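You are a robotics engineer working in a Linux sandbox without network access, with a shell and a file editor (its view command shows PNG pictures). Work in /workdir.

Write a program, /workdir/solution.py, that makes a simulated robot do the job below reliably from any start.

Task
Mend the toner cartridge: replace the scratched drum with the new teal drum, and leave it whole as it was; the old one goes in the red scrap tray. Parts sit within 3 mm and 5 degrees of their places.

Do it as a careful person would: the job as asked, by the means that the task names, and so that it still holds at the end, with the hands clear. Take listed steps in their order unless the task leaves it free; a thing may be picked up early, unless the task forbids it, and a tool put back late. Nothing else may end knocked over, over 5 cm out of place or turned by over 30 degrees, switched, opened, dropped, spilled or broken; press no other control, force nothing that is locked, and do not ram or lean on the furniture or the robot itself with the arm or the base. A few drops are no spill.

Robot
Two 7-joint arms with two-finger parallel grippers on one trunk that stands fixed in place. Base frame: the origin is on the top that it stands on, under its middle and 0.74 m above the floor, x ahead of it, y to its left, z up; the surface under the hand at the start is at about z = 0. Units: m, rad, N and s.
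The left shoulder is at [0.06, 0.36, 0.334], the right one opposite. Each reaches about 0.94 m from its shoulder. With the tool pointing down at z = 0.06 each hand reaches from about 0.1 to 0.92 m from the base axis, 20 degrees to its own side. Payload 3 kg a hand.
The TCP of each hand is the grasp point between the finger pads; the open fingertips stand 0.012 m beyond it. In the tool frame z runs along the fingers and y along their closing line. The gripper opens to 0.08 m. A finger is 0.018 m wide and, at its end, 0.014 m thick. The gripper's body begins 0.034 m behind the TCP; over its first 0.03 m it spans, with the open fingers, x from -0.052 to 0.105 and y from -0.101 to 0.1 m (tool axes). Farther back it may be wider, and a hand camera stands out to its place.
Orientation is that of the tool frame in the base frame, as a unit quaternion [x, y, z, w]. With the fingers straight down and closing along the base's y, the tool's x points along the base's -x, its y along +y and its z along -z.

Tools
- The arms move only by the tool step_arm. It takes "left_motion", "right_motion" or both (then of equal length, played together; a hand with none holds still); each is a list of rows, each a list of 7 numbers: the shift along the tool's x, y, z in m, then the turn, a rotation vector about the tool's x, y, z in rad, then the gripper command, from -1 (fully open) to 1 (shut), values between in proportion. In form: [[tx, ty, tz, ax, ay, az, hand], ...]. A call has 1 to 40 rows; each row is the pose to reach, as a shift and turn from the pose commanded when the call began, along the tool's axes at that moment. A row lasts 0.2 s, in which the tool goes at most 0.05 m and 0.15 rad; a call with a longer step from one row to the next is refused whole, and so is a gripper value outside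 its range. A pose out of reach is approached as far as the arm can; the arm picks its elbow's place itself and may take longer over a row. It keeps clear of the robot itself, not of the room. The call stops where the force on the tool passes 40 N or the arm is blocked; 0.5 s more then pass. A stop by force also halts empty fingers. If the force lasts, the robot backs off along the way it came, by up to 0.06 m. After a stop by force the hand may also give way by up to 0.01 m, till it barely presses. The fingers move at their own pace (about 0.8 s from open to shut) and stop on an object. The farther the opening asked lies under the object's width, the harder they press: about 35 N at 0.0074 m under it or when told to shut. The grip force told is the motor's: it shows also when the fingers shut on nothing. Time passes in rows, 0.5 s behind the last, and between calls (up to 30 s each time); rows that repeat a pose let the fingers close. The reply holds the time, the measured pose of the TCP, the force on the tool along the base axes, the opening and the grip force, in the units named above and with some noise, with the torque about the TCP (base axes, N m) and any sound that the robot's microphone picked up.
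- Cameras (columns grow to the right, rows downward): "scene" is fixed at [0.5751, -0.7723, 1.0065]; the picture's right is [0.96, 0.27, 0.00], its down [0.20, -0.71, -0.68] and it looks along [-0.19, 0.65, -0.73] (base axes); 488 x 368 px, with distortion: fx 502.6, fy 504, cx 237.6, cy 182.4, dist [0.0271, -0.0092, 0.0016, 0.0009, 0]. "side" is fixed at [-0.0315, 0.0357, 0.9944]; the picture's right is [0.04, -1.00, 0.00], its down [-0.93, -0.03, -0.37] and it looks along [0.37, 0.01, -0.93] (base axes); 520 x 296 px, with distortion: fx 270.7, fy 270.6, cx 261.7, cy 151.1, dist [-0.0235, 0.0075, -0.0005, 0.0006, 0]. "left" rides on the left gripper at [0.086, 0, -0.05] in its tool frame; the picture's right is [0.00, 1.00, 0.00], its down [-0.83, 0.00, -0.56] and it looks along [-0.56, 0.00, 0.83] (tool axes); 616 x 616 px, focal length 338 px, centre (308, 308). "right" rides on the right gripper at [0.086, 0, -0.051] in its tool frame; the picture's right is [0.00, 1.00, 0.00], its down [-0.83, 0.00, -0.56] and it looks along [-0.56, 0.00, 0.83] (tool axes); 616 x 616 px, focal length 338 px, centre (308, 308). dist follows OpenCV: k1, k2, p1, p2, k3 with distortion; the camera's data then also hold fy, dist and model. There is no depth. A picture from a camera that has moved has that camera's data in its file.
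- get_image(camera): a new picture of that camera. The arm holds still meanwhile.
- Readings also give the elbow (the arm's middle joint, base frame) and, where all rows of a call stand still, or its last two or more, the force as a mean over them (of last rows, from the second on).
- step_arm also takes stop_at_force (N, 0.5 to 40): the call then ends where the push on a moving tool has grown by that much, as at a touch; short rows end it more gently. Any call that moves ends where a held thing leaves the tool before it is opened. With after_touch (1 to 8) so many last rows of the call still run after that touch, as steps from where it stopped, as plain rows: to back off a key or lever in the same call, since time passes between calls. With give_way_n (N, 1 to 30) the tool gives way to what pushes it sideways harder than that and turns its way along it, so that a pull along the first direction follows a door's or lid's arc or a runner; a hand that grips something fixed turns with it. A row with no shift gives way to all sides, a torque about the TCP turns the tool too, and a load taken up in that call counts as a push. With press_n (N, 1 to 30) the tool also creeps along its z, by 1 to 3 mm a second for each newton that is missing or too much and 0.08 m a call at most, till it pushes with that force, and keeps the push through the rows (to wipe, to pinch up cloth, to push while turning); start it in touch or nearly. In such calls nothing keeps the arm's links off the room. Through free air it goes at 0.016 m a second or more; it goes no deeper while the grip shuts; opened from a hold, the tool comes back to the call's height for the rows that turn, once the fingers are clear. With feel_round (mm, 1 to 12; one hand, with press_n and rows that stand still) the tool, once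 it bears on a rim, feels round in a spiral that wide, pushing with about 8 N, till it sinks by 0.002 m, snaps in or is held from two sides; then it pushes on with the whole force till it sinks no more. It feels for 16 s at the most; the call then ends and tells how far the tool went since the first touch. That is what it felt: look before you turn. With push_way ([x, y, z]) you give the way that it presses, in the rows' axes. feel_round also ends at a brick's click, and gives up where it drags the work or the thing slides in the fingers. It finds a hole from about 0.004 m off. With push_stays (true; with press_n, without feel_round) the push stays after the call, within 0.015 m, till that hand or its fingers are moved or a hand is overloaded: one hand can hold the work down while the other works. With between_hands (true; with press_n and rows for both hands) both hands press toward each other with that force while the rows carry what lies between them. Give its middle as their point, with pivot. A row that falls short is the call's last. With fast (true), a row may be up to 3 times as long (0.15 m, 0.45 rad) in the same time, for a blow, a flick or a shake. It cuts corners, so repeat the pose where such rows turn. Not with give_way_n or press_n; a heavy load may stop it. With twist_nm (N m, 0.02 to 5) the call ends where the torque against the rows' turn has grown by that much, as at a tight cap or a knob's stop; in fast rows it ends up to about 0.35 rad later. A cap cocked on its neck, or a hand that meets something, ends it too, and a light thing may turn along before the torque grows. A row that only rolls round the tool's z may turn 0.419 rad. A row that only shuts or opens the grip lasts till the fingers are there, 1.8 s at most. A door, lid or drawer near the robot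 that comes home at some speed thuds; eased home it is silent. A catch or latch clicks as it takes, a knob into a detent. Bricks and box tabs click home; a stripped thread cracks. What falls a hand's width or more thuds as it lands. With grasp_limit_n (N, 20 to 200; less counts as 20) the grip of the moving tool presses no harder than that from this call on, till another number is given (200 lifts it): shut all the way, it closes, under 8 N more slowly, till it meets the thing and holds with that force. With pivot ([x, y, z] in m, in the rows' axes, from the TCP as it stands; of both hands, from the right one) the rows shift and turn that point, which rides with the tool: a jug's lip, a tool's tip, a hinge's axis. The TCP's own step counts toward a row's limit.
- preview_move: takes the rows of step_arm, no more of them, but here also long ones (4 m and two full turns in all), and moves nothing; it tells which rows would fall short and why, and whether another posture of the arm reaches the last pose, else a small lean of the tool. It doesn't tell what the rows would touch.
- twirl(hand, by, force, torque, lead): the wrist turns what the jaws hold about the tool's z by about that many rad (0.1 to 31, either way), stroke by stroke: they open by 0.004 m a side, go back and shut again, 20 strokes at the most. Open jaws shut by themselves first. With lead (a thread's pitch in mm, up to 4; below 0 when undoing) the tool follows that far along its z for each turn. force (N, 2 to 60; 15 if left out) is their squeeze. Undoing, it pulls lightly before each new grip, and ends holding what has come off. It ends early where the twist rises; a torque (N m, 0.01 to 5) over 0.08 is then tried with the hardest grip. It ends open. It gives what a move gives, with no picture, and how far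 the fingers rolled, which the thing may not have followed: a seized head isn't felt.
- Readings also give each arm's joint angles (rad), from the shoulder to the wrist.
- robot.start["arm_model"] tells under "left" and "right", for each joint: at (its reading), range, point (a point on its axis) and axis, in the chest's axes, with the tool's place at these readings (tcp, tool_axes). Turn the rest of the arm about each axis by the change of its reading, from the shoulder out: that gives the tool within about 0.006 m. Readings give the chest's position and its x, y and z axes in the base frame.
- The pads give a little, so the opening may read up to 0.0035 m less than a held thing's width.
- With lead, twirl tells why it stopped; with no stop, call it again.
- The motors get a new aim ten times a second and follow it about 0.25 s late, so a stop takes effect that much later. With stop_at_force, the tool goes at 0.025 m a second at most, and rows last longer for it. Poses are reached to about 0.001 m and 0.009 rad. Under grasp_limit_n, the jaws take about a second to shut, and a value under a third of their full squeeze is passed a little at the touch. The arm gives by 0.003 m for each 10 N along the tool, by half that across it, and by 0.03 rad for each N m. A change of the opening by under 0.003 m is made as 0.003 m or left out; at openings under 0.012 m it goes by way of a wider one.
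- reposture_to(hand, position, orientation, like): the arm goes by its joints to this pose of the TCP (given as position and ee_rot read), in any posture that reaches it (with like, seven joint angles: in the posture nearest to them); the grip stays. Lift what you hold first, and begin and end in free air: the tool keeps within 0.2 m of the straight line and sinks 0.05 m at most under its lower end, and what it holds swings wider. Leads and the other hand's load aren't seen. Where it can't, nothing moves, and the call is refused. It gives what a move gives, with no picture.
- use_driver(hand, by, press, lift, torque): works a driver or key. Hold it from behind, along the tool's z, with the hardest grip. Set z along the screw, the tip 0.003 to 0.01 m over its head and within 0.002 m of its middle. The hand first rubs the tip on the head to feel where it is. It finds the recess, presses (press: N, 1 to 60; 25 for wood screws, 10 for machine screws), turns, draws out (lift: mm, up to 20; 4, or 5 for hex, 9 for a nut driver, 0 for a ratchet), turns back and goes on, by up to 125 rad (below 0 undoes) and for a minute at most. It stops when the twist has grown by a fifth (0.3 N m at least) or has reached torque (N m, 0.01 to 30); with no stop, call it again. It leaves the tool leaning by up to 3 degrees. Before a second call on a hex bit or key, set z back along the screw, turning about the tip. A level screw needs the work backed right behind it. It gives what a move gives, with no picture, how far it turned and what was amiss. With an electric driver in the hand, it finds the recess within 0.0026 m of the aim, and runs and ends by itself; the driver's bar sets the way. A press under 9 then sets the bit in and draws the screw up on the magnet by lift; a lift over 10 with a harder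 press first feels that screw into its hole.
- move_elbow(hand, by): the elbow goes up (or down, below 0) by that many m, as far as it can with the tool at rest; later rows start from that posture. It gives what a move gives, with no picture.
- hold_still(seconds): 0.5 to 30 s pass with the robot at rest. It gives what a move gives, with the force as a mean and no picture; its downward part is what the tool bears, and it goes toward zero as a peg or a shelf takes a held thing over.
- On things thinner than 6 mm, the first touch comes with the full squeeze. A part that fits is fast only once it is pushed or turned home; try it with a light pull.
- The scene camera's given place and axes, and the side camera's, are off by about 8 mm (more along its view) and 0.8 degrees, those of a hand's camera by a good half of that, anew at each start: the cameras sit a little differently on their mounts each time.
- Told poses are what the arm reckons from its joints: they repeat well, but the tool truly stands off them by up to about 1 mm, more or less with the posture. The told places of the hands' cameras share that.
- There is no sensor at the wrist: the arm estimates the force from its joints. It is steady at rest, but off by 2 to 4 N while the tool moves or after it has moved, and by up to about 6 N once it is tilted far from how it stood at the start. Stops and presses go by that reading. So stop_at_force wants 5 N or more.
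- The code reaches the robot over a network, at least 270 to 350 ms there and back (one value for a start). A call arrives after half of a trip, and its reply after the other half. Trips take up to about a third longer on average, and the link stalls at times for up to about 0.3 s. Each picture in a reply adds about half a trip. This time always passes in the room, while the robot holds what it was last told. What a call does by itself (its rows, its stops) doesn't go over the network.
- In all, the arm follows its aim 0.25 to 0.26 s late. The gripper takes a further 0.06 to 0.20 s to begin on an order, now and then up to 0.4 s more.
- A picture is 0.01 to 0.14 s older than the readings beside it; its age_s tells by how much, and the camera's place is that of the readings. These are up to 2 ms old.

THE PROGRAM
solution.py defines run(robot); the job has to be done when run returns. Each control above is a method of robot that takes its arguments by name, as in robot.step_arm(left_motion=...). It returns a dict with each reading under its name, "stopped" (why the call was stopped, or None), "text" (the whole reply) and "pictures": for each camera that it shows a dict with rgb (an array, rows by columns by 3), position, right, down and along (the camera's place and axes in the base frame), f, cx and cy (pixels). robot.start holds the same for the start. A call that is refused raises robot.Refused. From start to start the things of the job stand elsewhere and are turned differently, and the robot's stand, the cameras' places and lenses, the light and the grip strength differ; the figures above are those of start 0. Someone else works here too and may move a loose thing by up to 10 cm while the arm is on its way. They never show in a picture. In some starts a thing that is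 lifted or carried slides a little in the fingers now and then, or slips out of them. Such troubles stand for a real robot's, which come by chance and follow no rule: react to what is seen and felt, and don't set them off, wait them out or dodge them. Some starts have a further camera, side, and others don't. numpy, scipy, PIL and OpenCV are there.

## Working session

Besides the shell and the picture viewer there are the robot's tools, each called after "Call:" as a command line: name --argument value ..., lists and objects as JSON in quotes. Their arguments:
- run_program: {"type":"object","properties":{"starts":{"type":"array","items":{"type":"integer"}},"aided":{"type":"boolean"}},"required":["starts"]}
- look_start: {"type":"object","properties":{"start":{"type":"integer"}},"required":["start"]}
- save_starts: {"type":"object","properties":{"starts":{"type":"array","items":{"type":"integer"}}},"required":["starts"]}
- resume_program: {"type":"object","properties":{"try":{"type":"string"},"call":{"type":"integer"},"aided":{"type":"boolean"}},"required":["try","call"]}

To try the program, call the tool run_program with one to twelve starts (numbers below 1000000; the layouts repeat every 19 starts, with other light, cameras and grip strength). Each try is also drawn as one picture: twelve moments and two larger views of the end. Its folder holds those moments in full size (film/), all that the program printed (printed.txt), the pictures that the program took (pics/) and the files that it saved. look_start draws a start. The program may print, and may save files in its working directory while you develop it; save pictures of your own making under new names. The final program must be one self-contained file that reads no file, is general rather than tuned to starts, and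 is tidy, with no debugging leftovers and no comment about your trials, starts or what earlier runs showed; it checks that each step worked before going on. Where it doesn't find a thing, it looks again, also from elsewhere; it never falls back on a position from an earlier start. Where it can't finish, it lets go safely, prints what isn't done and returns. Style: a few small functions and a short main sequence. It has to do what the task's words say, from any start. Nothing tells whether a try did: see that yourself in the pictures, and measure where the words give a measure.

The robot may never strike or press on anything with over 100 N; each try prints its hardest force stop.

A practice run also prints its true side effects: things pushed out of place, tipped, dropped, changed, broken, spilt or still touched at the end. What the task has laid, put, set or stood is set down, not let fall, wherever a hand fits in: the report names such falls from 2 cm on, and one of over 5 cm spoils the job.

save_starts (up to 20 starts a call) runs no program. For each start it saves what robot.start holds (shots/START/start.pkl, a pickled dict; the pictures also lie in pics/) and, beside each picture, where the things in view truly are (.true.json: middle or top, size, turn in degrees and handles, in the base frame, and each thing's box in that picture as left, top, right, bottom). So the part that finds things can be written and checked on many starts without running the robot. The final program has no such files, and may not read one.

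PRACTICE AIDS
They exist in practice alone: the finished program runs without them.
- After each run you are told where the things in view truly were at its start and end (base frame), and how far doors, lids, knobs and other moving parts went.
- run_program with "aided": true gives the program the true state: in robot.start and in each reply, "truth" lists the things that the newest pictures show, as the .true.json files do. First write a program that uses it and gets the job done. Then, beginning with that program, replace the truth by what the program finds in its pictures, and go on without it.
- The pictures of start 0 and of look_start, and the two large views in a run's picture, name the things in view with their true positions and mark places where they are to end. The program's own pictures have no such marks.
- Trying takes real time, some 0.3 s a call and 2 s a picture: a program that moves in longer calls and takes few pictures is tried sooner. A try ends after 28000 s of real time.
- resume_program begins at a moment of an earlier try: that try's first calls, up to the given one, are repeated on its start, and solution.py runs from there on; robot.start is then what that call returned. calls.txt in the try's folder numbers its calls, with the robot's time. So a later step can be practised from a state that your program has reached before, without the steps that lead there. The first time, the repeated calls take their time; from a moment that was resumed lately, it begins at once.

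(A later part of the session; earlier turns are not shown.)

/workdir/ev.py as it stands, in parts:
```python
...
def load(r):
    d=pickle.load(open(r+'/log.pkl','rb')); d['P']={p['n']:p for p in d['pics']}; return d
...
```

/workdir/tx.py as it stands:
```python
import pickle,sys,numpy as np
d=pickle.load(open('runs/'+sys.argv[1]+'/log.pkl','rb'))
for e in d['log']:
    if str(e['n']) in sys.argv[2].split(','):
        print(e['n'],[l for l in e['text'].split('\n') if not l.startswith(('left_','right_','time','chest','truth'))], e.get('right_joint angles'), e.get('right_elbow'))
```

View /workdir/start0/pics/000_scene.png

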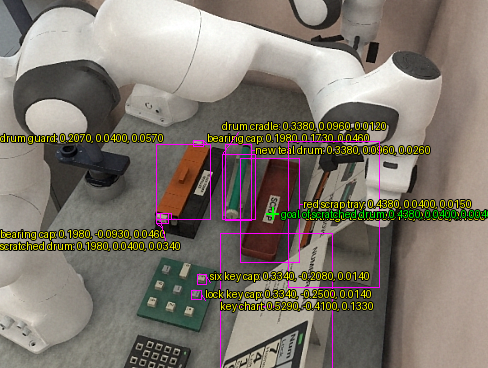

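```bash
cd /workdir && ls runs/032_start10 && python3 lg.py runs/032_start10 | cut -c1-230 | head -150
```

```text
calls.txt
film
film.png
log.pkl
pics
printed.txt
solution.py
1 1s survey>move L [441.4 528.8 399.7]  o80.1 F[2 0 0]  N[335. 100.  26.] -96/0 C[198. 273.  46.] -90/0 C[198.   7.  46.] -90/0 G[207. 140.  57.] -90/0 O[198. 140.  34.] -90/0 T[438. 140.  15.] -90/0 K[335. 100.  12.] -96/0
2 3s survey>move R [554.4 -11.5 400.2] e[-0.1 -0.7  0.3] o80.1 F[ 1 -2  0] 
3 4s survey>move L [500.2 399.8 449.9] e[-0.3 -0.1 -0.2] o0.0 F[3 2 1] 
4 7s survey>picture>travel>move R [359.9  50.2 279.4] e[-0.1  0.2 -0.8] o80.1 F[-1 -1  0]  B[226. 140.  25.] -90/0
5 survey>picture
6 12s survey>picture>travel>move R [280.4  80.3 300.3] e[0.4 0.3 0.3] o80.1 F[ 0 -1  0] 
7 survey>picture
8 16s survey>picture>travel>move R [259.8  49.8 280.3] e[-0.2 -0.2  0.3] o80.1 F[ 1 -1  0] 
9 survey>picture
10 21s survey>picture>travel>move R [279.7   0.4 169.8] e[-0.3  0.4 -0.2] o80.1 F[-1  0 -1] 
11 survey>picture
12 23s survey>picture>travel>move R [199.8  79.7 140.4] e[-0.2 -0.3  0.4] o80.1 F[-1  0  0] 
13 survey>picture
14 26s survey>picture>travel>move R [301.3 249.2 250. ] e[ 1.3 -0.8  0. ] o80.1 F[0 0 0] 
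15 survey>picture
24 make_ro>reaches OK
25 make_ro>reaches ow 4, 5, 6 (row 4: the arm would meet the other arm; short by 0.012 m and 0.017 rad; no clear posture reaches the last p
26 make_ro>reaches ow 4, 5, 6 (row 4: the arm would meet the robot's body; short by 0.009 m and 0.017 rad; no clear posture reaches the las
27 make_ro>reaches ow 4, 5, 6 (row 4: the arm would meet the robot's body; short by 0.008 m and 0.017 rad; no clear posture reaches the las
28 make_ro>reaches OK
29 make_ro>reaches ow 5, 6 (row 5: the arm would meet the robot's body; short by 0.031 m and 0.0 rad; no clear posture reaches the last pos
30 make_ro>reaches ow 5, 6 (row 5: the arm would meet the robot's body; short by 0.029 m and 0.0 rad; no clear posture reaches the last pos
31 make_ro>reaches ow 5, 6 (row 5: the arm would meet the robot's body; short by 0.025 m and 0.0 rad; no clear posture reaches the last pos
32 make_ro>reaches OK
33 make_ro>reaches OK
38 make_ro>slide>grasp>reaches OK
39 make_ro>slide>grasp>reaches OK
40 49s make_ro>slide>grasp>hover>travel>move R [206.4 141.3 103.8] e[-0.8  0.6 -0.2] o35.3 F[ 0 -2  0] 
41 50s make_ro>slide>grasp>hover>move R [207.4 140.5  94.5] e[ 0.2 -0.2  0.5] o35.3 F[ 0  0 -1] 
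42 53s make_ro>slide>grasp>lower R [207.2 141.3  71.6] e[ 0.   0.6 -0.4] o35.3 F[-2 -1  0] 
43 55s make_ro>slide>grasp>jaws R [207.1 141.3  71.8] e[-0.1  0.   0.2] o13.3 F[-2 -1  0] 
44 58s make_ro>slide>move R [207.4  95.9  71.9] e[ 0.1 -0.3  0.1] o13.3 F[-1  0  0]  C[199. 228.  46.] -90/0 C[198. -38.  46.] -90/0 G[207.  95.  57.] -90/0 O[199.  95.  34.] -90/12 B[227.  95.  25.] -90/0
45 60s make_ro>slide>release>jaws R [207.4  95.8  71.8] e[ 0.  -0.1 -0.1] o35.3 F[-1 -1  0]  G[207.  94.  57.] -90/0 B[227.  94.  25.] -90/0
46 61s make_ro>slide>release>move R [206.8  95.4 111.4] e[-0.6 -0.4 -0.4] o35.3 F[-1  0 -1] 
51 make_ro>reaches OK
56 bring>grasp>reaches OK
57 bring>grasp>reaches OK
58 75s bring>grasp>hover>travel>move R [207.2  94.9 104.1] e[-0.2 -0.1  0.1] o34.7 F[-1  0  1] 
59 76s bring>grasp>hover>move R [207.4  95.9  93.6] e[-0.   0.9 -0.4] o34.7 F[ 0  0 -2] 
60 79s bring>grasp>lower R [207.9  94.7  72.2] e[ 0.5 -0.3  0.2] o34.7 F[-1  0  0] 
61 81s bring>grasp>jaws R [208.   94.7  72.3] e[0.1 0.  0.1] o13.3 F[-1 -1  0]  G[208.  95.  57.] -90/0
62 85s bring>pull_of>move L [265.3 205.6  82.9] e[-0.3 -0.3  0.8] o0.0 F[5 2 0]  G[208.  94.  57.] -90/0
63 88s bring>pull_of>lower L [266.1 206.5  67.2] e[ 0.6 -0.2 11.3] o0.0 F[3 1 3] STOP in row 14  C[199. 227.  46.] -90/0 C[198. -39.  46.] -90/0 O[199.  94.  34.] -90/15
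64 91s bring>pull_of L [266.2 206.6  66.7] e[ 0.1  0.1 -0.5] o0.0 F[-2  2 28] 
65 93s bring>pull_of>move R [208.2  94.6  86.6] e[ 0.2 -0.   0.4] o13.3 F[0 0 0] heard: pop  C[199. 228.  46.] -90/0 C[198. -38.  46.] -90/0 G[208.  94.  71.] -90/0
66 97s bring>pull_of>move L [497.8 398.9 446.7] e[-2.2 -1.1 -3.3] o0.0 F[ 1 -1  0] 
67 99s bring>set_dow>hover>travel>move R [104.1  99.6  58.2] e[-0.9 -0.1 -0.1] o13.3 F[-1 -3 -1]  G[104.  99.  42.] -90/0
68 101s bring>set_dow>hover>move R [105.4  99.6  48.2] e[ 0.4 -0.1 -0.1] o13.3 F[-1 -2  0]  G[105. 100.  32.] -90/0
69 105s bring>set_dow>lower R [105.4 100.2  30.2] e[0.4 0.5 6.3] o13.3 F[ 0  0 -1] STOP in row 16  G[105. 100.  15.] -90/0
70 107s bring>release>jaws R [105.2  99.7  30. ] e[-0.2 -0.5 -0.2] o35.3 F[-1  0  0] 
71 108s bring>release>move R [105.   98.8  70.4] e[-0.2 -0.9  0.4] o35.3 F[0 1 0] 
88 bring>grasp>reaches OK
89 bring>grasp>reaches OK
90 130s bring>grasp>hover>travel>move R [199.  -40.7  88.1] e[0.5 0.3 0.1] o31.8 F[ 0 -2  0] 
91 132s bring>grasp>hover>move R [198.1 -40.5  77.9] e[-0.4  0.5 -0.1] o31.8 F[0 0 0] 
92 135s bring>grasp>lower R [199.2 -40.8  55.4] e[ 0.7  0.2 -0.6] o31.8 F[ 0 -1  0] 
93 136s bring>grasp>jaws R [199.3 -40.9  55.5] e[ 0.1 -0.1  0.1] o25.2 F[ 0 -1  0]  C[200. 227.  46.] -90/0 C[199. -39.  46.] -90/0 B[228.  94.  25.] -90/0
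94 141s bring>pull_of>move L [265.9 130.6  81.4] e[ 0.4  0.6 -0.3] o0.0 F[ 4 -1  2]  C[199. 227.  46.] -90/0
95 144s bring>pull_of>lower L [265.4 129.5  66.3] e[ 0.2 -0.6  9.7] o0.0 F[ 3 -1  3] STOP in row 13 
96 146s bring>pull_of L [265.5 129.2  65.5] e[ 0.1 -0.3 -0.8] o0.0 F[-3  0 32] 
97 149s bring>pull_of>move R [199.3 -40.8  69.1] e[ 0.1  0.2 -0.3] o25.2 F[ 0  0 -1] heard: pop  C[200. 228.  46.] -90/0 C[199. -39.  60.] -90/0 O[200.  94.  34.] -90/15
98 154s bring>pull_of>move L [498.1 405.1 441.6] e[-2.2  4.1 -8.1] o0.0 F[1 1 1]  C[199. -38.  61.] -90/0
99 155s bring>set_dow>hover>travel>move R [260.5  -8.8  95.8] e[ 0.6 -0.6 -0.7] o25.2 F[0 0 0]  C[260.  -6.  87.] -90/0
100 157s bring>set_dow>hover>move R [259.5  -8.   86.4] e[-0.4  0.2 -0.1] o25.2 F[ 0 -2  0]  C[259.  -6.  77.] -90/0
101 161s bring>set_dow>lower R [259.7  -7.4  68.3] e[-0.2  0.8  6.2] o25.2 F[0 0 0] STOP in row 17  C[260.  -5.  59.] -90/1
102 163s bring>release>jaws R [259.7  -8.2  68.3] e[ 0.  -0.8  0. ] o32.2 F[0 0 0]  C[260.  -6.  59.] -90/0
103 164s bring>release>move R [259.7  -8.6 107.9] e[ 0.  -0.4 -0.4] o32.2 F[ 0 -1 -2] 
124 bring>grasp>reaches OK
125 bring>grasp>reaches OK
126 191s bring>grasp>hover>travel>move R [199.8 230.1  87.6] e[-0.5 -0.9 -0.4] o31.8 F[ 1 -2  0] 
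127 192s bring>grasp>hover>move R [200.9 231.3  77.8] e[ 0.6  0.3 -0.2] o31.8 F[-1 -1  0] 
128 195s bring>grasp>lower R [200.5 232.   56. ] e[0.2 1.  0. ] o31.8 F[-1  0  1] 
129 197s bring>grasp>jaws R [200.5 231.9  56. ] e[ 0.  -0.1  0. ] o25.2 F[-1  0  1] 
130 202s bring>pull_of>move L [266.8  65.1  80.6] e[-0.7 -0.4  0.1] o0.0 F[5 0 2] 
131 205s bring>pull_of>lower L [268.5  64.6  66.8] e[ 1.  -0.3 11.8] o0.0 F[2 0 4] STOP in row 13  C[200. 227.  46.] -90/0
132 208s bring>pull_of L [268.6  64.5  66.3] e[ 0.1 -0.1 -0.5] o0.0 F[-2  3 28] 
133 210s bring>pull_of>move R [200.1 232.1  70.2] e[-0.4  0.2  0.3] o25.2 F[ 0  0 -1] heard: pop  C[200. 228.  61.] -90/0 B[229.  94.  25.] -90/0
134 215s bring>pull_of>move L [495.7 404.9 442.3] e[-4.6  4.9 -7.7] o0.0 F[ 2 -3 -1]  C[200. 228.  60.] -90/0
135 216s bring>set_dow>hover>travel>move R [262.4 198.4  96.9] e[ 0.8 -0.4 -0.1] o25.2 F[-1 -2  1]  C[262. 194.  88.] -90/0
136 218s bring>set_dow>hover>move R [260.3 198.7  87. ] e[-1.3 -0.1  0. ] o25.2 F[ 0 -2  0]  C[260. 194.  77.] -90/0
137 222s bring>set_dow>lower R [262.9 199.6  68.8] e[1.3 0.8 6.2] o25.2 F[0 0 1] STOP in row 17  C[263. 195.  59.] -90/1
138 224s bring>release>jaws R [262.9 199.5  68.8] e[ 0.  -0.1  0. ] o32.2 F[0 0 0] 
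139 225s bring>release>move R [262.5 198.8 108.5] e[-0.4 -0.7 -0.3] o32.2 F[-1  0  1] 
160 bring>grasp>reaches OK
161 bring>grasp>reaches OK
162 254s bring>grasp>hover>travel>move R [200.7  95.3  72.7] e[0.2 0.3 0.2] o31.5 F[ 0 -1  0] 
163 255s bring>grasp>hover>move R [200.1  94.8  62. ] e[-0.4 -0.2 -0.5] o31.5 F[ 0 -1  0] 
164 258s bring>grasp>lower R [200.7  95.5  40.4] e[ 0.2  0.5 -0.1] o31.5 F[ 0 -2  0] 
165 259s bring>grasp>jaws R [200.7  95.4  40.5] e[ 0.  -0.1  0.1] o22.4 F[ 0 -1  0]  O[201.  94.  34.] -90/15
166 261s bring>move R [201.   95.3  65.6] e[ 0.3 -0.1  0.1] o22.4 F[-1 -1 -2]  O[201.  94.  59.] -90/15
167 264s bring>set_dow>hover>travel>move R [432.5 140.6  52. ] e[-0.5  0.2  0.5] o22.4 F[ 1 -2 -1]  O[432. 140.  45.] -90/15
168 265s bring>set_dow>hover>move R [433.4 140.5  41.3] e[ 0.4  0.1 -0.2] o22.4 F[-1 -1  0]  O[433. 140.  34.] -90/15
169 270s bring>set_dow>lower R [433.1 140.6  23.6] e[0.1 0.2 6.5] o22.4 F[0 0 1] STOP in row 17  O[433. 140.  17.] -90/15
170 271s bring>release>jaws R [433.1 140.6  23.6] e[0. 0. 0.] o31.5 F[0 0 0] 
171 273s bring>release>move R [432.6 139.7  63.3] e[-0.5 -0.9 -0.3] o31.5 F[-1 -2 -1] 
192 bring>grasp>reaches OK
193 bring>grasp>reaches OK
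194 300s bring>grasp>hover>travel>move R [333.9 101.3  65.2] e[-1.   0.5  0.2] o31.5 F[ 0 -1  0] 
195 302s bring>grasp>hover>move R [335.4 101.   55. ] e[ 0.5  0.2 -0. ] o31.5 F[-1 -1 -1] 
196 304s bring>grasp>lower R [334.5 101.4  33. ] e[-0.4  0.6 -0. ] o31.5 F[-1 -2  1] 
197 306s bring>grasp>jaws R [334.8 101.2  33.1] e[ 0.3 -0.2  0.1] o22.7 F[-1 -2  1] 
198 308s bring>move R [334.9 101.   58. ] e[ 0.1 -0.2 -0.1] o22.7 F[ 0 -2 -2]  N[335. 100.  51.] -96/0
199 311s bring>push_ho>set_dow>hover>travel>move R [199.8  94.6  68.2] e[-0.7 -0.7 -0.4] o22.7 F[ 0 -1  0]  N[200.  94.  61.] -90/0
200 312s bring>push_ho>set_dow>hover>move R [201.1  95.4  58.7] e[0.6 0.1 0.1] o22.7 F[-1  0  0]  N[201.  94.  52.] -90/0
201 316s bring>push_ho>set_dow>lower R [200.8  95.8  40.7] e[0.3 0.5 6.5] o22.7 F[-1 -1  1] STOP in row 16  N[201.  95.  34.] -90/0
202 318s bring>release>jaws R [200.8  95.9  40.7] e[0.  0.1 0. ] o30.8 F[-2 -1  1] 
203 320s bring>release>move R [200.4  95.5  80.5] e[-0.4 -0.4 -0.2] o30.8 F[1 0 0] 
220 bring>grasp>reaches OK
221 bring>grasp>reaches OK
222 342s bring>grasp>hover>travel>move R [263.6 197.7 101.3] e[ 0.2 -0.4  0.6] o32.2 F[ 0 -1  0] 
223 344s bring>grasp>hover>move R [263.8 198.   90.4] e[ 0.4 -0.1 -0.3] o32.2 F[-1 -2  1] 
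224 346s bring>grasp>lower R [263.1 198.2  68.5] e[-0.3  0.1 -0.2] o32.2 F[ 0 -1  1] 
225 348s bring>grasp>jaws R [263.  198.3  68.5] e[-0.1  0.1  0. ] o25.2 F[ 0 -1  1] 
226 350s bring>move R [262.7 198.7  93.3] e[-0.3  0.4 -0.2] o25.2 F[ 0 -1 -1]  C[263. 195.  84.] -90/0
227 352s bring>push_ho>set_dow>hover>travel>move R [201.1 230.3  84.4] e[ 0.1 -0.9  0.6] o25.2 F[ 0 -1  1]  C[201. 227.  75.] -90/1
228 353s bring>push_ho>set_dow>hover>move R [201.3 231.9  73.1] e[ 0.3  0.7 -0.7] o25.2 F[ 0 -1  0]  C[201. 228.  64.] -90/1
229 358s bring>push_ho>set_dow>lower R [200.8 231.5  56. ] e[-0.2  0.3 13. ] o25.2 F[-1 -2  0] heard: snap STOP in row 22  C[201. 228.  46.] -90/0 C[260.  -5.  59.] -90/0 B[229.  95.  25.] -90/0
230 360s bring>release>jaws R [200.3 231.   55.8] e[-0.5 -0.5 -0.2] o32.2 F[ 0 -2 -2] 
231 362s bring>release>move R [200.7 231.3  95.9] e[0.4 0.3 0.1] o32.2 F[-2 -2  0] 
240 bring>grasp>reaches OK
241 bring>grasp>reaches OK
242 374s bring>grasp>hover>travel>move R [259.9  -8.8 101.1] e[-0.6 -0.7  0. ] o31.8 F[ 2 -2  0] 
243 376s bring>grasp>hover>move R [260.4  -7.9  91.5] e[-0.1  0.2  0.4] o31.8 F[ 1 -1  0] 
244 378s bring>grasp>lower R [260.9  -8.2  69.1] e[ 0.4 -0.1  0. ] o31.8 F[-1 -1 -1] 
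245 380s bring>grasp>jaws R [260.9  -8.3  69.1] e[ 0.  -0.1  0. ] o25.2 F[-1 -1 -1]  C[261.  -5.  59.] -90/0
246 382s bring>move R [260.9  -8.3  94. ] e[ 0.  -0.  -0.1] o25.2 F[ 0 -3  0]  C[261.  -5.  84.] -90/0
247 384s bring>push_ho>set_dow>hover>travel>move R [199.9 -39.8  84.4] e[-0.3  0.8  0.4] o25.2 F[ 0 -2  0]  C[200. -37.  74.] -90/0
248 385s bring>push_ho>set_dow>hover>move R [200.4 -41.   74.4] e[ 0.2 -0.4  0.4] o25.2 F[-1 -1  0]  C[200. -38.  64.] -90/0
249 389s bring>push_ho>set_dow>lower R [200.1 -40.7  56.5] e[-0.1 -0.1 13.3] o25.2 F[ 0  0 -2] heard: snap STOP in row 17  C[200. -38.  47.] -90/0
250 391s bring>release>jaws R [200.1 -40.7  56.4] e[ 0.   0.  -0.1] o32.2 F[ 0 -2  0]  C[200. -38.  46.] -90/0
251 393s bring>release>move R [200.6 -40.7  96.5] e[ 0.5 -0.   0.1] o32.2 F[-1 -2 -1] 
260 bring>grasp>reaches OK
261 bring>grasp>reaches OK
262 406s bring>grasp>hover>travel>move R [104.5 100.3  63.5] e[-0.8 -0.5  0.5] o34.7 F[ 1 -1  0] 
263 408s bring>grasp>hover>move R [105.7 100.6  52.8] e[ 0.4 -0.2 -0.2] o34.7 F[ 0 -1  0] 
264 410s bring>grasp>lower R [104.7 100.8  31. ] e[-0.6  0.  -0. ] o34.7 F[ 0 -1  0] 
265 412s bring>grasp>jaws R [104.7 100.8  31.1] e[0.  0.  0.1] o13.3 F[-1 -2  1] 
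266 414s bring>move R [105.  100.5  56.4] e[ 0.3 -0.3  0.3] o13.3 F[-2 -1 -2]  G[105. 100.  40.] -90/0
267 416s bring>push_ho>set_dow>hover>travel>move R [209.2  95.3  99.9] e[-0.5 -0.2 -0.2] o13.3 F[-2 -1 -1]  G[209.  95.  83.] -90/0
268 417s bring>push_ho>set_dow>hover>move R [209.6  96.   90.4] e[-0.1  0.5  0.3] o13.3 F[ 0 -1 -1]  G[210.  95.  74.] -90/0
269 422s bring>push_ho>set_dow>lower R [210.2  96.5  74.5] e[ 0.5  1.  15.2] o13.3 F[ 1 -2  4] STOP in row 18  N[201.  96.  34.] -90/4 C[201. 229.  46.] -90/0 C[201. -37.  46.] -90/0 G[210.  96.  58.] -90/0 B[230.  96.  25.] -90/0
270 423s bring>push_ho>set_dow>hover>travel>move R [209.6  96.4  99.4] e[-0.1 -0.6 -0.7] o13.3 F[ 0 -2 -2]  C[201. 228.  46.] -90/0 C[201. -38.  46.] -90/0 G[210.  96.  83.] -90/0 B[229.  95.  25.] -90/0
271 425s bring>push_ho>set_dow>hover>move R [209.7  96.3  90.5] e[-0.  -0.7  0.4] o13.3 F[ 0 -2  0]  G[210.  96.  74.] -90/0
272 429s bring>push_ho>set_dow>lower R [209.5  98.4  74.3] e[-0.2  1.4 15. ] o13.3 F[ 1 -1  2] STOP in row 17  N[201.  97.  34.] -90/15 C[201. 230.  46.] -90/0 C[200. -36.  46.] -90/0 G[209.  98.  58.] -90/0 B[229.  97.  25.] -90/
273 430s bring>push_ho>set_dow>hover>travel>move R [210.  93. 100.] e[ 0.3 -1.  -0.1] o13.3 F[ 1 -1 -2]  N[200.  97.  34.] -90/15 C[199. -36.  46.] -90/0 G[210.  93.  83.] -90/0
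274 432s bring>push_ho>set_dow>hover>move R [209.4  93.7  90.2] e[-0.3 -0.3  0.1] o13.3 F[-1  0  0]  G[209.  93.  73.] -90/0
275 436s bring>push_ho>set_dow>lower R [210.1  95.3  75.6] e[ 0.4  1.3 16.3] o13.3 F[-1 -3  4] STOP in row 18  N[201.  97.  34.] -90/15 G[210.  95.  59.] -90/1
276 438s bring>push_ho>set_dow>hover>travel>move R [209.4  96.9  99.5] e[-0.3 -1.6 -0.6] o13.3 F[0 0 0]  G[209.  97.  83.] -90/0
277 439s bring>push_ho>set_dow>hover>move R [210.5  98.9  89.4] e[ 0.8  0.4 -0.7] o13.3 F[ 0 -1 -1]  G[210.  98.  73.] -90/1
278 443s bring>push_ho>set_dow>lower R [209.5  99.7  74.2] e[-0.2  1.2 14.9] o13.3 F[ 1 -1 -1] STOP in row 18  N[201.  98.  34.] -90/15 C[201. 232.  46.] -90/0 C[200. -34.  46.] -90/0 G[210.  99.  58.] -90/0 B[229.  99.  25.] -90/
```

```bash
cd /workdir && cat > jq.py <<'EOF'
import pickle,sys,numpy as np
np.set_printoptions(precision=2,suppress=True,linewidth=200)
d=pickle.load(open('runs/'+sys.argv[1]+'/log.pkl','rb')); last=None; side=sys.argv[2] if len(sys.argv)>2 else 'right'
for e in d['log']:
    q=e.get(side+'_joint angles')
    if q is None: continue
    q=np.array(q)
    if last is None or abs(q-last)[[0,2]].max()>0.25:
        print(e['n'],e['stack'][-40:],np.array(e[side+'_position']),q,np.array(e[side+'_elbow'])); last=q
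EOF
python3 jq.py 032_start2 | head -50; python3 - <<'EOF'
import pickle
d=pickle.load(open('/workdir/shots/0/start.pkl','rb'))
for j in d['arm_model']['right']['joints'] if 'joints' in d['arm_model']['right'] else d['arm_model']['right'].items(): print(j)
EOF
```

```text
1 survey>move [ 0.56 -0.06  0.29] [ 0.45  0.13  0.09  2.   -0.02  1.01  0.55] [ 0.17 -0.3   0.64]
6 survey>picture>travel>move [0.28 0.08 0.3 ] [ 0.73  0.12  0.46  1.98 -0.21  1.47 -0.3 ] [ 0.12 -0.26  0.64]
44 bring>set_down>lower [0.11 0.09 0.03] [ 1.01  0.44  0.35  2.49 -0.56  0.28  0.3 ] [ 0.14 -0.17  0.59]
47 artridge>locate>look>picture>travel>move [0.23 0.13 0.17] [ 0.69  0.27  0.57  2.18 -0.25  0.91 -0.14] [ 0.15 -0.23  0.62]
78 bring>release>move [ 0.26 -0.01  0.11] [ 0.42  0.06  0.61  2.73 -0.08  0.36 -0.47] [ 0.12 -0.28  0.65]
101 bring>grasp>hover>travel>move [0.2  0.23 0.09] [ 0.78  0.62  0.56  1.99 -0.53  0.68  0.11] [ 0.2  -0.16  0.55]
127 ind_tray>locate>look>picture>travel>move [0.39 0.06 0.17] [ 0.12  0.37  0.84  2.14 -0.46  0.95 -0.32] [ 0.22 -0.28  0.61]
137 bring>grasp>hover>travel>move [0.2  0.09 0.07] [ 0.41  0.44  0.76  2.45 -0.7   0.47  0.18] [ 0.21 -0.23  0.59]
147 ind_tray>locate>look>picture>travel>move [0.39 0.06 0.17] [ 0.12  0.36  0.84  2.15 -0.46  0.95 -0.32] [ 0.21 -0.28  0.61]
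171 bring>grasp>lower [0.32 0.11 0.03] [ 0.37  0.66  0.62  2.19 -0.79  0.52  0.02] [ 0.27 -0.23  0.54]
179 artridge>locate>look>picture>travel>move [0.23 0.13 0.17] [ 0.31  0.4   0.97  2.16 -0.46  0.98  0.  ] [ 0.2  -0.24  0.61]
191 bring>locate>look>picture>travel>move [0.23 0.26 0.17] [ 0.66  0.74  0.82  1.64 -0.59  1.21  0.07] [ 0.22 -0.16  0.53]
207 artridge>locate>look>picture>travel>move [0.23 0.14 0.17] [ 0.28  0.43  1.01  2.15 -0.49  1.    0.03] [ 0.2  -0.24  0.6 ]
211 bring>locate>look>picture>travel>move [0.23 0.06 0.18] [-0.01  0.15  1.21  2.42 -0.27  0.85 -0.17] [ 0.14 -0.28  0.64]
218 bring>grasp>hover>move [ 0.26 -0.01  0.09] [-0.02  0.22  0.95  2.7  -0.51  0.36 -0.15] [ 0.18 -0.29  0.63]
224 bring>push_home>set_down>lower [ 0.2  -0.05  0.06] [ 0.24  0.22  0.71  2.83 -0.78  0.2   0.14] [ 0.17 -0.28  0.63]
226 bring>release>move [ 0.2  -0.05  0.1 ] [-0.07 -0.09  1.31  2.89  0.33  0.29 -0.65] [ 0.06 -0.28  0.65]
227 artridge>locate>look>picture>travel>move [0.23 0.14 0.17] [-0.79 -0.53  2.    2.15  0.5   1.   -0.67] [-0.02 -0.17  0.59]
231 bring>locate>look>picture>travel>move [0.16 0.08 0.17] [-0.35 -0.36  1.72  2.41  0.41  0.9  -0.52] [-0.03 -0.24  0.63]
236 artridge>locate>look>picture>travel>move [0.23 0.13 0.17] [-0.79 -0.52  2.    2.16  0.49  0.99 -0.67] [-0.02 -0.17  0.59]
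240 bring>locate>look>picture>travel>move [0.16 0.08 0.17] [-0.37 -0.34  1.74  2.41  0.38  0.89 -0.5 ] [-0.02 -0.24  0.63]
245 artridge>locate>look>picture>travel>move [0.23 0.13 0.18] [-0.8  -0.5   2.01  2.16  0.48  0.99 -0.66] [-0.01 -0.18  0.59]
249 bring>locate>look>picture>travel>move [0.16 0.08 0.17] [-0.38 -0.34  1.74  2.41  0.38  0.89 -0.49] [-0.02 -0.24  0.63]
254 artridge>locate>look>picture>travel>move [0.23 0.13 0.17] [-0.8  -0.51  2.02  2.16  0.47  0.98 -0.66] [-0.01 -0.18  0.59]
258 bring>locate>look>picture>travel>move [0.16 0.08 0.18] [-0.38 -0.3   1.75  2.42  0.34  0.88 -0.47] [-0.01 -0.24  0.63]
263 artridge>locate>look>picture>travel>move [0.23 0.14 0.17] [-0.82 -0.49  2.03  2.15  0.46  0.98 -0.65] [-0.01 -0.18  0.59]
267 bring>locate>look>picture>travel>move [0.16 0.08 0.18] [-0.38 -0.29  1.75  2.42  0.33  0.87 -0.46] [-0.01 -0.25  0.63]
272 artridge>locate>look>picture>travel>move [0.23 0.14 0.17] [-0.82 -0.49  2.04  2.16  0.46  0.98 -0.64] [-0.01 -0.18  0.59]
276 bring>locate>look>picture>travel>move [0.16 0.08 0.17] [-0.39 -0.29  1.76  2.42  0.31  0.87 -0.44] [-0.01 -0.24  0.63]
('at', [0.30421, 0.28239, 0.07208, 1.76174, -0.02321, 1.09746, 0.38467])
('range', [[-2.86234, 2.86234], [-1.72788, 1.72788], [-2.86234, 2.86234], [0.10472, 3.03687], [-2.86234, 2.86234], [-0.57596, 3.12414], [-3.64774, 2.07694]])
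('point', [[0.06, -0.36, 0.0], [0.06, -0.36, 0.0], [0.144, -0.3336, 0.3035], [0.2176, -0.3043, 0.2806], [0.5702, -0.1639, 0.1793], [0.5702, -0.1639, 0.1793], [0.6519, -0.131, 0.0723]])
('axis', [[0.0, 0.0, 1.0], [-0.2995, 0.9541, 0.0], [0.2658, 0.0834, 0.9604], [-0.3648, 0.9309, 0.0201], [0.8256, 0.3334, -0.4552], [-0.3747, 0.9271, -0.0007], [0.001, -0.0003, -1.0]])
('slides', [False, False, False, False, False, False, False])
('tcp', [0.652, -0.131, -0.0277])
('tool_axes', [[-1.0, 0.0006, -0.001], [0.0006, 1.0, -0.0003], [0.001, -0.0003, -1.0]])
```

```bash
cd /workdir && for s in 0 1 2 5 12; do echo "== $s"; cut -c1-170 runs/032_start$s/printed.txt | uniq | head -14; done; python3 jq.py 032_start10 left | head
```

```text
== 0
vision 131 scrap tray None
vision 151 scrap tray None
Trying again: the new drum slipped out of the fingers
Trying again: the fingers missed the new drum
Trying again: the right hand stopped in row 1 (right hand): the force on the tool passed its limit at 40 N (the readings are from after the stop); the commanded pose is n
Trying again: the fingers missed the new drum
Not done: a step keeps failing
== 1
Trying again: the guard is out of reach
e "solution.py", line 490, in set_down
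    hand.hover(raised(pose, 0.018), part.grip.carry)
    ~~~~~~~~~~^^^^^^^^^^^^^^^^^^^^^^^^^^^^^^^^^^^^^^
  File "solution.py", line 361, in hover
    self.move(pose, step=0.004)
    ~~~~~~~~~^^^^^^^^^^^^^^^^^^
  File "solution.py", line 349, in move
    return self.play(self.steps(way, step))
           ~~~~~~~~~^^^^^^^^^^^^^^^^^^^^^^^
  File "solution.py", line 334, in play
    self.read(self.robot.step_arm(**self.motion(poses[:40]), **options))
              ~~~~~~~~~~~~~~~~~~~^^^^^^^^^^^^^^^^^^^^^^^^^^^^^^^^^^^^^^
  File "solution.py", line 605, in call
== 2
vision 130 scrap tray None
vision 150 scrap tray None
Trying again: the guard is out of reach
Not done: a step keeps failing
== 5
Trying again: the right hand stopped in row 3 (left hand): the force on the tool passed its limit at 40 N (the readings are from after the stop); the commanded pose is no
vision 166 old drum [-0.1  2.4  3.8 -0.2]
vision 252 guard [ 1.7  7.5 -4.   0.3]
Trying again: the guard is out of reach
vision 261 guard [ 0.6  3.9  0.7 -0.1]
Trying again: the guard is out of reach
vision 270 guard [ 1.6  7.  -3.8  0.2]
Trying again: the guard is out of reach
vision 279 guard [ 0.3  3.7  1.  -0.2]
Trying again: the guard is out of reach
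vision 288 guard [ 0.3  4.   0.8 -0.1]
Trying again: the guard is out of reach
vision 297 guard [ 0.4  3.6  0.9 -0.1]
Trying again: the guard is out of reach
== 12
vision 130 scrap tray None
Trying again: the fingers missed the old drum
vision 146 scrap tray None
Trying again: the fingers missed the old drum
vision 162 scrap tray None
vision 182 scrap tray None
Trying again: the guard is out of reach
Not done: a step keeps failing
1 survey>move [0.44 0.53 0.4 ] [-0.4  -0.44 -0.01  2.35 -0.01  1.24 -0.41] [0.   0.34 0.66]
62 bring>pull_off>move [0.27 0.21 0.08] [-0.11  0.18  0.47  2.71  0.41  1.04  0.53] [0.19 0.34 0.63]
66 bring>pull_off>move [0.5  0.4  0.45] [-0.31 -0.39  0.19  2.18  0.07  1.35 -0.15] [0.02 0.33 0.66]
94 bring>pull_off>move [0.27 0.13 0.08] [0.07 0.24 0.54 2.61 0.37 0.98 0.2 ] [0.2  0.31 0.62]
98 bring>pull_off>move [0.5  0.41 0.44] [-0.31 -0.39  0.17  2.19  0.08  1.33 -0.17] [0.02 0.33 0.66]
130 bring>pull_off>move [0.27 0.07 0.08] [0.14 0.45 0.54 2.38 0.37 1.15 0.15] [0.25 0.29 0.59]
134 bring>pull_off>move [0.5  0.4  0.44] [-0.31 -0.4   0.17  2.19  0.08  1.33 -0.17] [0.02 0.33 0.66]
```

```bash
cd /workdir && python3 lg.py runs/032_start5 88 135 | cut -c1-250; echo; python3 lg.py runs/032_start12 128 175 | cut -c1-250
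```

```text
105 bring>grasp>reaches ow 4, 5, 6 (row 4: the arm would meet the other arm; short by 0.036 m and 0.052 rad; no clear posture reaches the last p
106 bring>grasp>reaches ow 4, 5 (row 4: the arm would meet the other arm; short by 0.009 m and 0.017 rad; another posture of the arm reaches the
107 bring>grasp>reaches OK
108 bring>grasp>reaches OK
109 179s bring>grasp>hover>travel>move R [147.9 227.9  88.3] e[0.4 0.4 0.3] o32.2 F[1 0 0] 
110 180s bring>grasp>hover>move R [147.3 227.   77.3] e[-0.2 -0.5 -0.7] o32.2 F[2 0 0] 
111 183s bring>grasp>lower R [147.  227.3  56.4] e[-0.5 -0.2  0.4] o32.2 F[ 1  0 -1] 
112 185s bring>grasp>jaws R [147.3 227.7  56.3] e[ 0.3  0.4 -0.1] o25.2 F[ 1  0 -1] 
113 190s bring>pull_of>move L [214.9  62.5  80. ] e[-0.4  1.4 -0.6] o0.0 F[ 3  1 -2] 
114 193s bring>pull_of>lower L [215.6  61.   66.9] e[ 0.3 -0.7 11.9] o0.0 F[2 1 0] STOP in row 12 
115 196s bring>pull_of L [216.   60.9  66.4] e[ 0.4 -0.1 -0.5] o0.0 F[-3  3 31] 
116 198s bring>pull_of>move R [146.9 227.9  70.1] e[-0.3  0.3 -0.1] o25.2 F[ 1  1 -1] heard: pop  C[147. 224.  60.] -90/0 O[148.  91.  34.] -90/15
117 203s bring>pull_of>move L [494.6 408.3 439.6] e[-5.2  7.5 -9.8] o0.0 F[-1  0 -3]  O[147.  91.  34.] -90/15
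118 205s bring>set_dow>hover>travel>move R [209.6 194.3  97.8] e[ 0.9 -0.2  0.5] o25.2 F[1 2 1]  C[210. 190.  88.] -90/0
119 206s bring>set_dow>hover>move R [208.1 194.3  86.4] e[-0.6 -0.2 -0.9] o25.2 F[1 1 1]  C[208. 190.  77.] -90/0
120 210s bring>set_dow>lower R [208.6 194.7  68.7] e[-0.1  0.2  5.8] o25.2 F[1 0 2] STOP in row 17  C[209. 191.  59.] -90/0
121 212s bring>release>jaws R [208.6 194.7  68.7] e[0. 0. 0.] o32.2 F[1 1 0] 
122 214s bring>release>move R [208.5 195.  108.4] e[-0.1  0.3 -0.3] o32.2 F[ 1  2 -1] 

135 bring>grasp>reaches OK
136 bring>grasp>reaches OK
137 254s bring>grasp>hover>travel>move R [150.7  39.9  72.4] e[-0.2 -0.  -0.1] o30.6 F[-2  0  0] 
138 255s bring>grasp>hover>move R [151.   39.8  62.4] e[ 0.1 -0.1 -0.1] o30.6 F[-1  2  0] 
139 258s bring>grasp>lower R [151.1  39.8  50.5] e[ 0.2 -0.1 10. ] o30.6 F[-1  0  2] 
140 260s bring>grasp>jaws R [151.2  42.3  57.4] e[0.1 2.5 6.9] o0.0 F[-2  1 19]  C[212. 140.  59.] -91/0 O[151.  41.  34.] -90/4 B[180.  40.  25.] -90/0
141 263s bring>grasp>release>jaws R [151.3  42.4  57.8] e[0.1 0.1 0.4] o31.0 F[0 0 0]  O[151.  40.  34.] -90/15
142 264s bring>grasp>release>move R [150.2  39.3  90.3] e[-1.1 -3.1 -7.5] o31.0 F[-1 -1  1] 
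151 bring>grasp>reaches OK
152 bring>grasp>reaches OK
153 279s bring>grasp>hover>travel>move R [150.5  40.8  72.4] e[-1.   0.8 -0.1] o31.0 F[-2  0  1] 
154 280s bring>grasp>hover>move R [151.8  39.7  62.6] e[ 0.3 -0.3  0.1] o31.0 F[-2  0  0] 
155 283s bring>grasp>lower R [151.3  40.1  48.3] e[-0.2  0.1  7.8] o31.0 F[-2  0  2] 
156 285s bring>grasp>jaws R [151.3  40.   48.3] e[ 0.  -0.1  0. ] o22.0 F[-1 -1  2] 
157 287s bring>grasp>release>jaws R [151.1  39.9  48.3] e[-0.2 -0.1  0. ] o31.0 F[0 0 1] 
158 289s bring>grasp>release>move R [151.1  39.4  88.1] e[ 0.  -0.5 -0.2] o31.0 F[-1  1 -2] 
167 bring>grasp>reaches OK
168 bring>grasp>reaches OK
169 304s bring>grasp>hover>travel>move R [151.2  40.1  72.1] e[-0.3  0.1 -0.4] o31.0 F[-1  0  1] 
170 305s bring>grasp>hover>move R [152.3  39.4  62.5] e[ 0.8 -0.6  0. ] o31.0 F[-1  0  0] 
171 308s bring>grasp>lower R [151.4  40.9  40.9] e[-0.1  0.9  0.4] o31.0 F[0 0 1] 
172 310s bring>grasp>jaws R [151.2  40.8  40.9] e[-0.2 -0.1  0. ] o22.3 F[0 0 1] 
173 312s bring>move R [151.   40.5  65.6] e[-0.2 -0.3 -0.3] o22.3 F[-1  0 -2]  O[151.  40.  58.] -90/15
174 315s bring>set_dow>hover>travel>move R [382.6  40.1  51.8] e[-0.4 -0.7 -0.1] o22.3 F[-1 -1  0]  O[383.  40.  45.] -90/15
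175 317s bring>set_dow>hover>move R [383.9  41.3  42.5] e[0.9 0.5 0.6] o22.3 F[-2 -1  0]  O[384.  41.  35.] -89/15
```

```bash
cd /workdir && python3 tx.py 032_start12 139,155 | cut -c1-600; python3 lg.py runs/032_start5 66 90 | cut -c1-250
```

```text
139 ["right hand out of reach, approached as far as the arm can: row 7 (row 7: the arm would meet the robot's body; short by 0.005 m and 0.0 rad)", "right joints allow a turn about the tool's z of: [0.0, -3.142]"] [-1.374, -0.291, 2.81, 2.651, 0.424, 0.234, -0.529] [0.054, -0.192, 0.614]
155 ["right hand out of reach, approached as far as the arm can: row 8 (row 8: the arm would meet the robot's body; short by 0.005 m and 0.0 rad)", "right joints allow a turn about the tool's z of: [0.0, -3.142]"] [-1.417, -0.295, 2.848, 2.653, 0.393, 0.222, -0.506] [0.0581, -0.191, 0.613]
66 bring>grasp>reaches OK
67 112s bring>grasp>hover>travel>move R [148.4 -46.6  88.5] e[ 0.7 -1.1  0.5] o32.2 F[0 1 1] 
68 113s bring>grasp>hover>move R [147.8 -44.4  78.4] e[0.1 1.1 0.4] o32.2 F[-1  0  0] 
69 116s bring>grasp>lower R [147.8 -45.9  55.6] e[ 0.1 -0.4 -0.4] o32.2 F[1 0 0] 
70 118s bring>grasp>jaws R [147.8 -46.1  55.4] e[ 0.  -0.2 -0.2] o25.2 F[1 0 1] 
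71 122s bring>pull_of>move L [214.6 127.2  80.5] e[-0.5  0.3 -0. ] o0.0 F[ 1  2 -2] 
72 125s bring>pull_of>lower L [215.3 125.2  66.2] e[ 0.9 -0.4  9.6] o0.0 F[ 1  0 -1] STOP in row 13 
73 128s bring>pull_of L [215.4 125.1  65.7] e[ 0.1 -0.1 -0.5] o0.0 F[-3 -1 27] 
74 129s bring>pull_of>move R [148.5 -44.9  56.5] e[  0.8   1.3 -12.8] o25.2 F[ 2  4 -2] heard: pop STOP in row 3 ( C[148. 224.  46.] -90/0 C[149. -42.  48.] -90/0 O[148.  91.  34.] -90/15 B[177.  92.  25.] -90/0
75 134s bring>pull_of>move L [499.7 400.6 450.4] e[ 0.3  1.2 -0.9] o0.0 F[ 1  0 -1]  C[147. 224.  46.] -90/0 C[148. -43.  48.] -90/0 B[176.  91.  25.] -90/0
76 137s free_ha>find_ca>locate>look>picture>travel>move R [179.5 134.8 174.4] e[ 0.6 -0.4 -0.7] o25.2 F[0 0 0]  C[180. 136. 164.] -90/10 O[147.  91.  34.] -90/15
78 139s free_ha>find_ca>locate>look>picture>travel>move R [239.3 135.9 174.4] e[-0.2  0.2 -0.6] o25.2 F[0 1 0]  C[239. 137. 164.] -90/10
80 142s free_ha>set_dow>hover>travel>move R [209.4 -12.5  96.5] e[ 0.3 -0.3  0.1] o25.2 F[2 2 0]  C[209.  -9.  84.] -90/0
81 144s free_ha>set_dow>hover>move R [208.9 -11.9  86.5] e[-0.2  0.3  0.1] o25.2 F[1 0 2]  C[209.  -9.  74.] -90/0
82 147s free_ha>set_dow>lower R [209.7 -11.5  71.3] e[0.6 0.7 9.3] o25.2 F[0 2 2] STOP in row 14  C[210.  -8.  59.] -90/0
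83 149s free_ha>release>jaws R [209.7 -11.5  71.3] e[0. 0. 0.] o32.2 F[0 2 0] 
84 151s free_ha>release>move R [209.6 -11.9 111.1] e[-0.1 -0.4 -0.2] o32.2 F[ 0  0 -1] 
```

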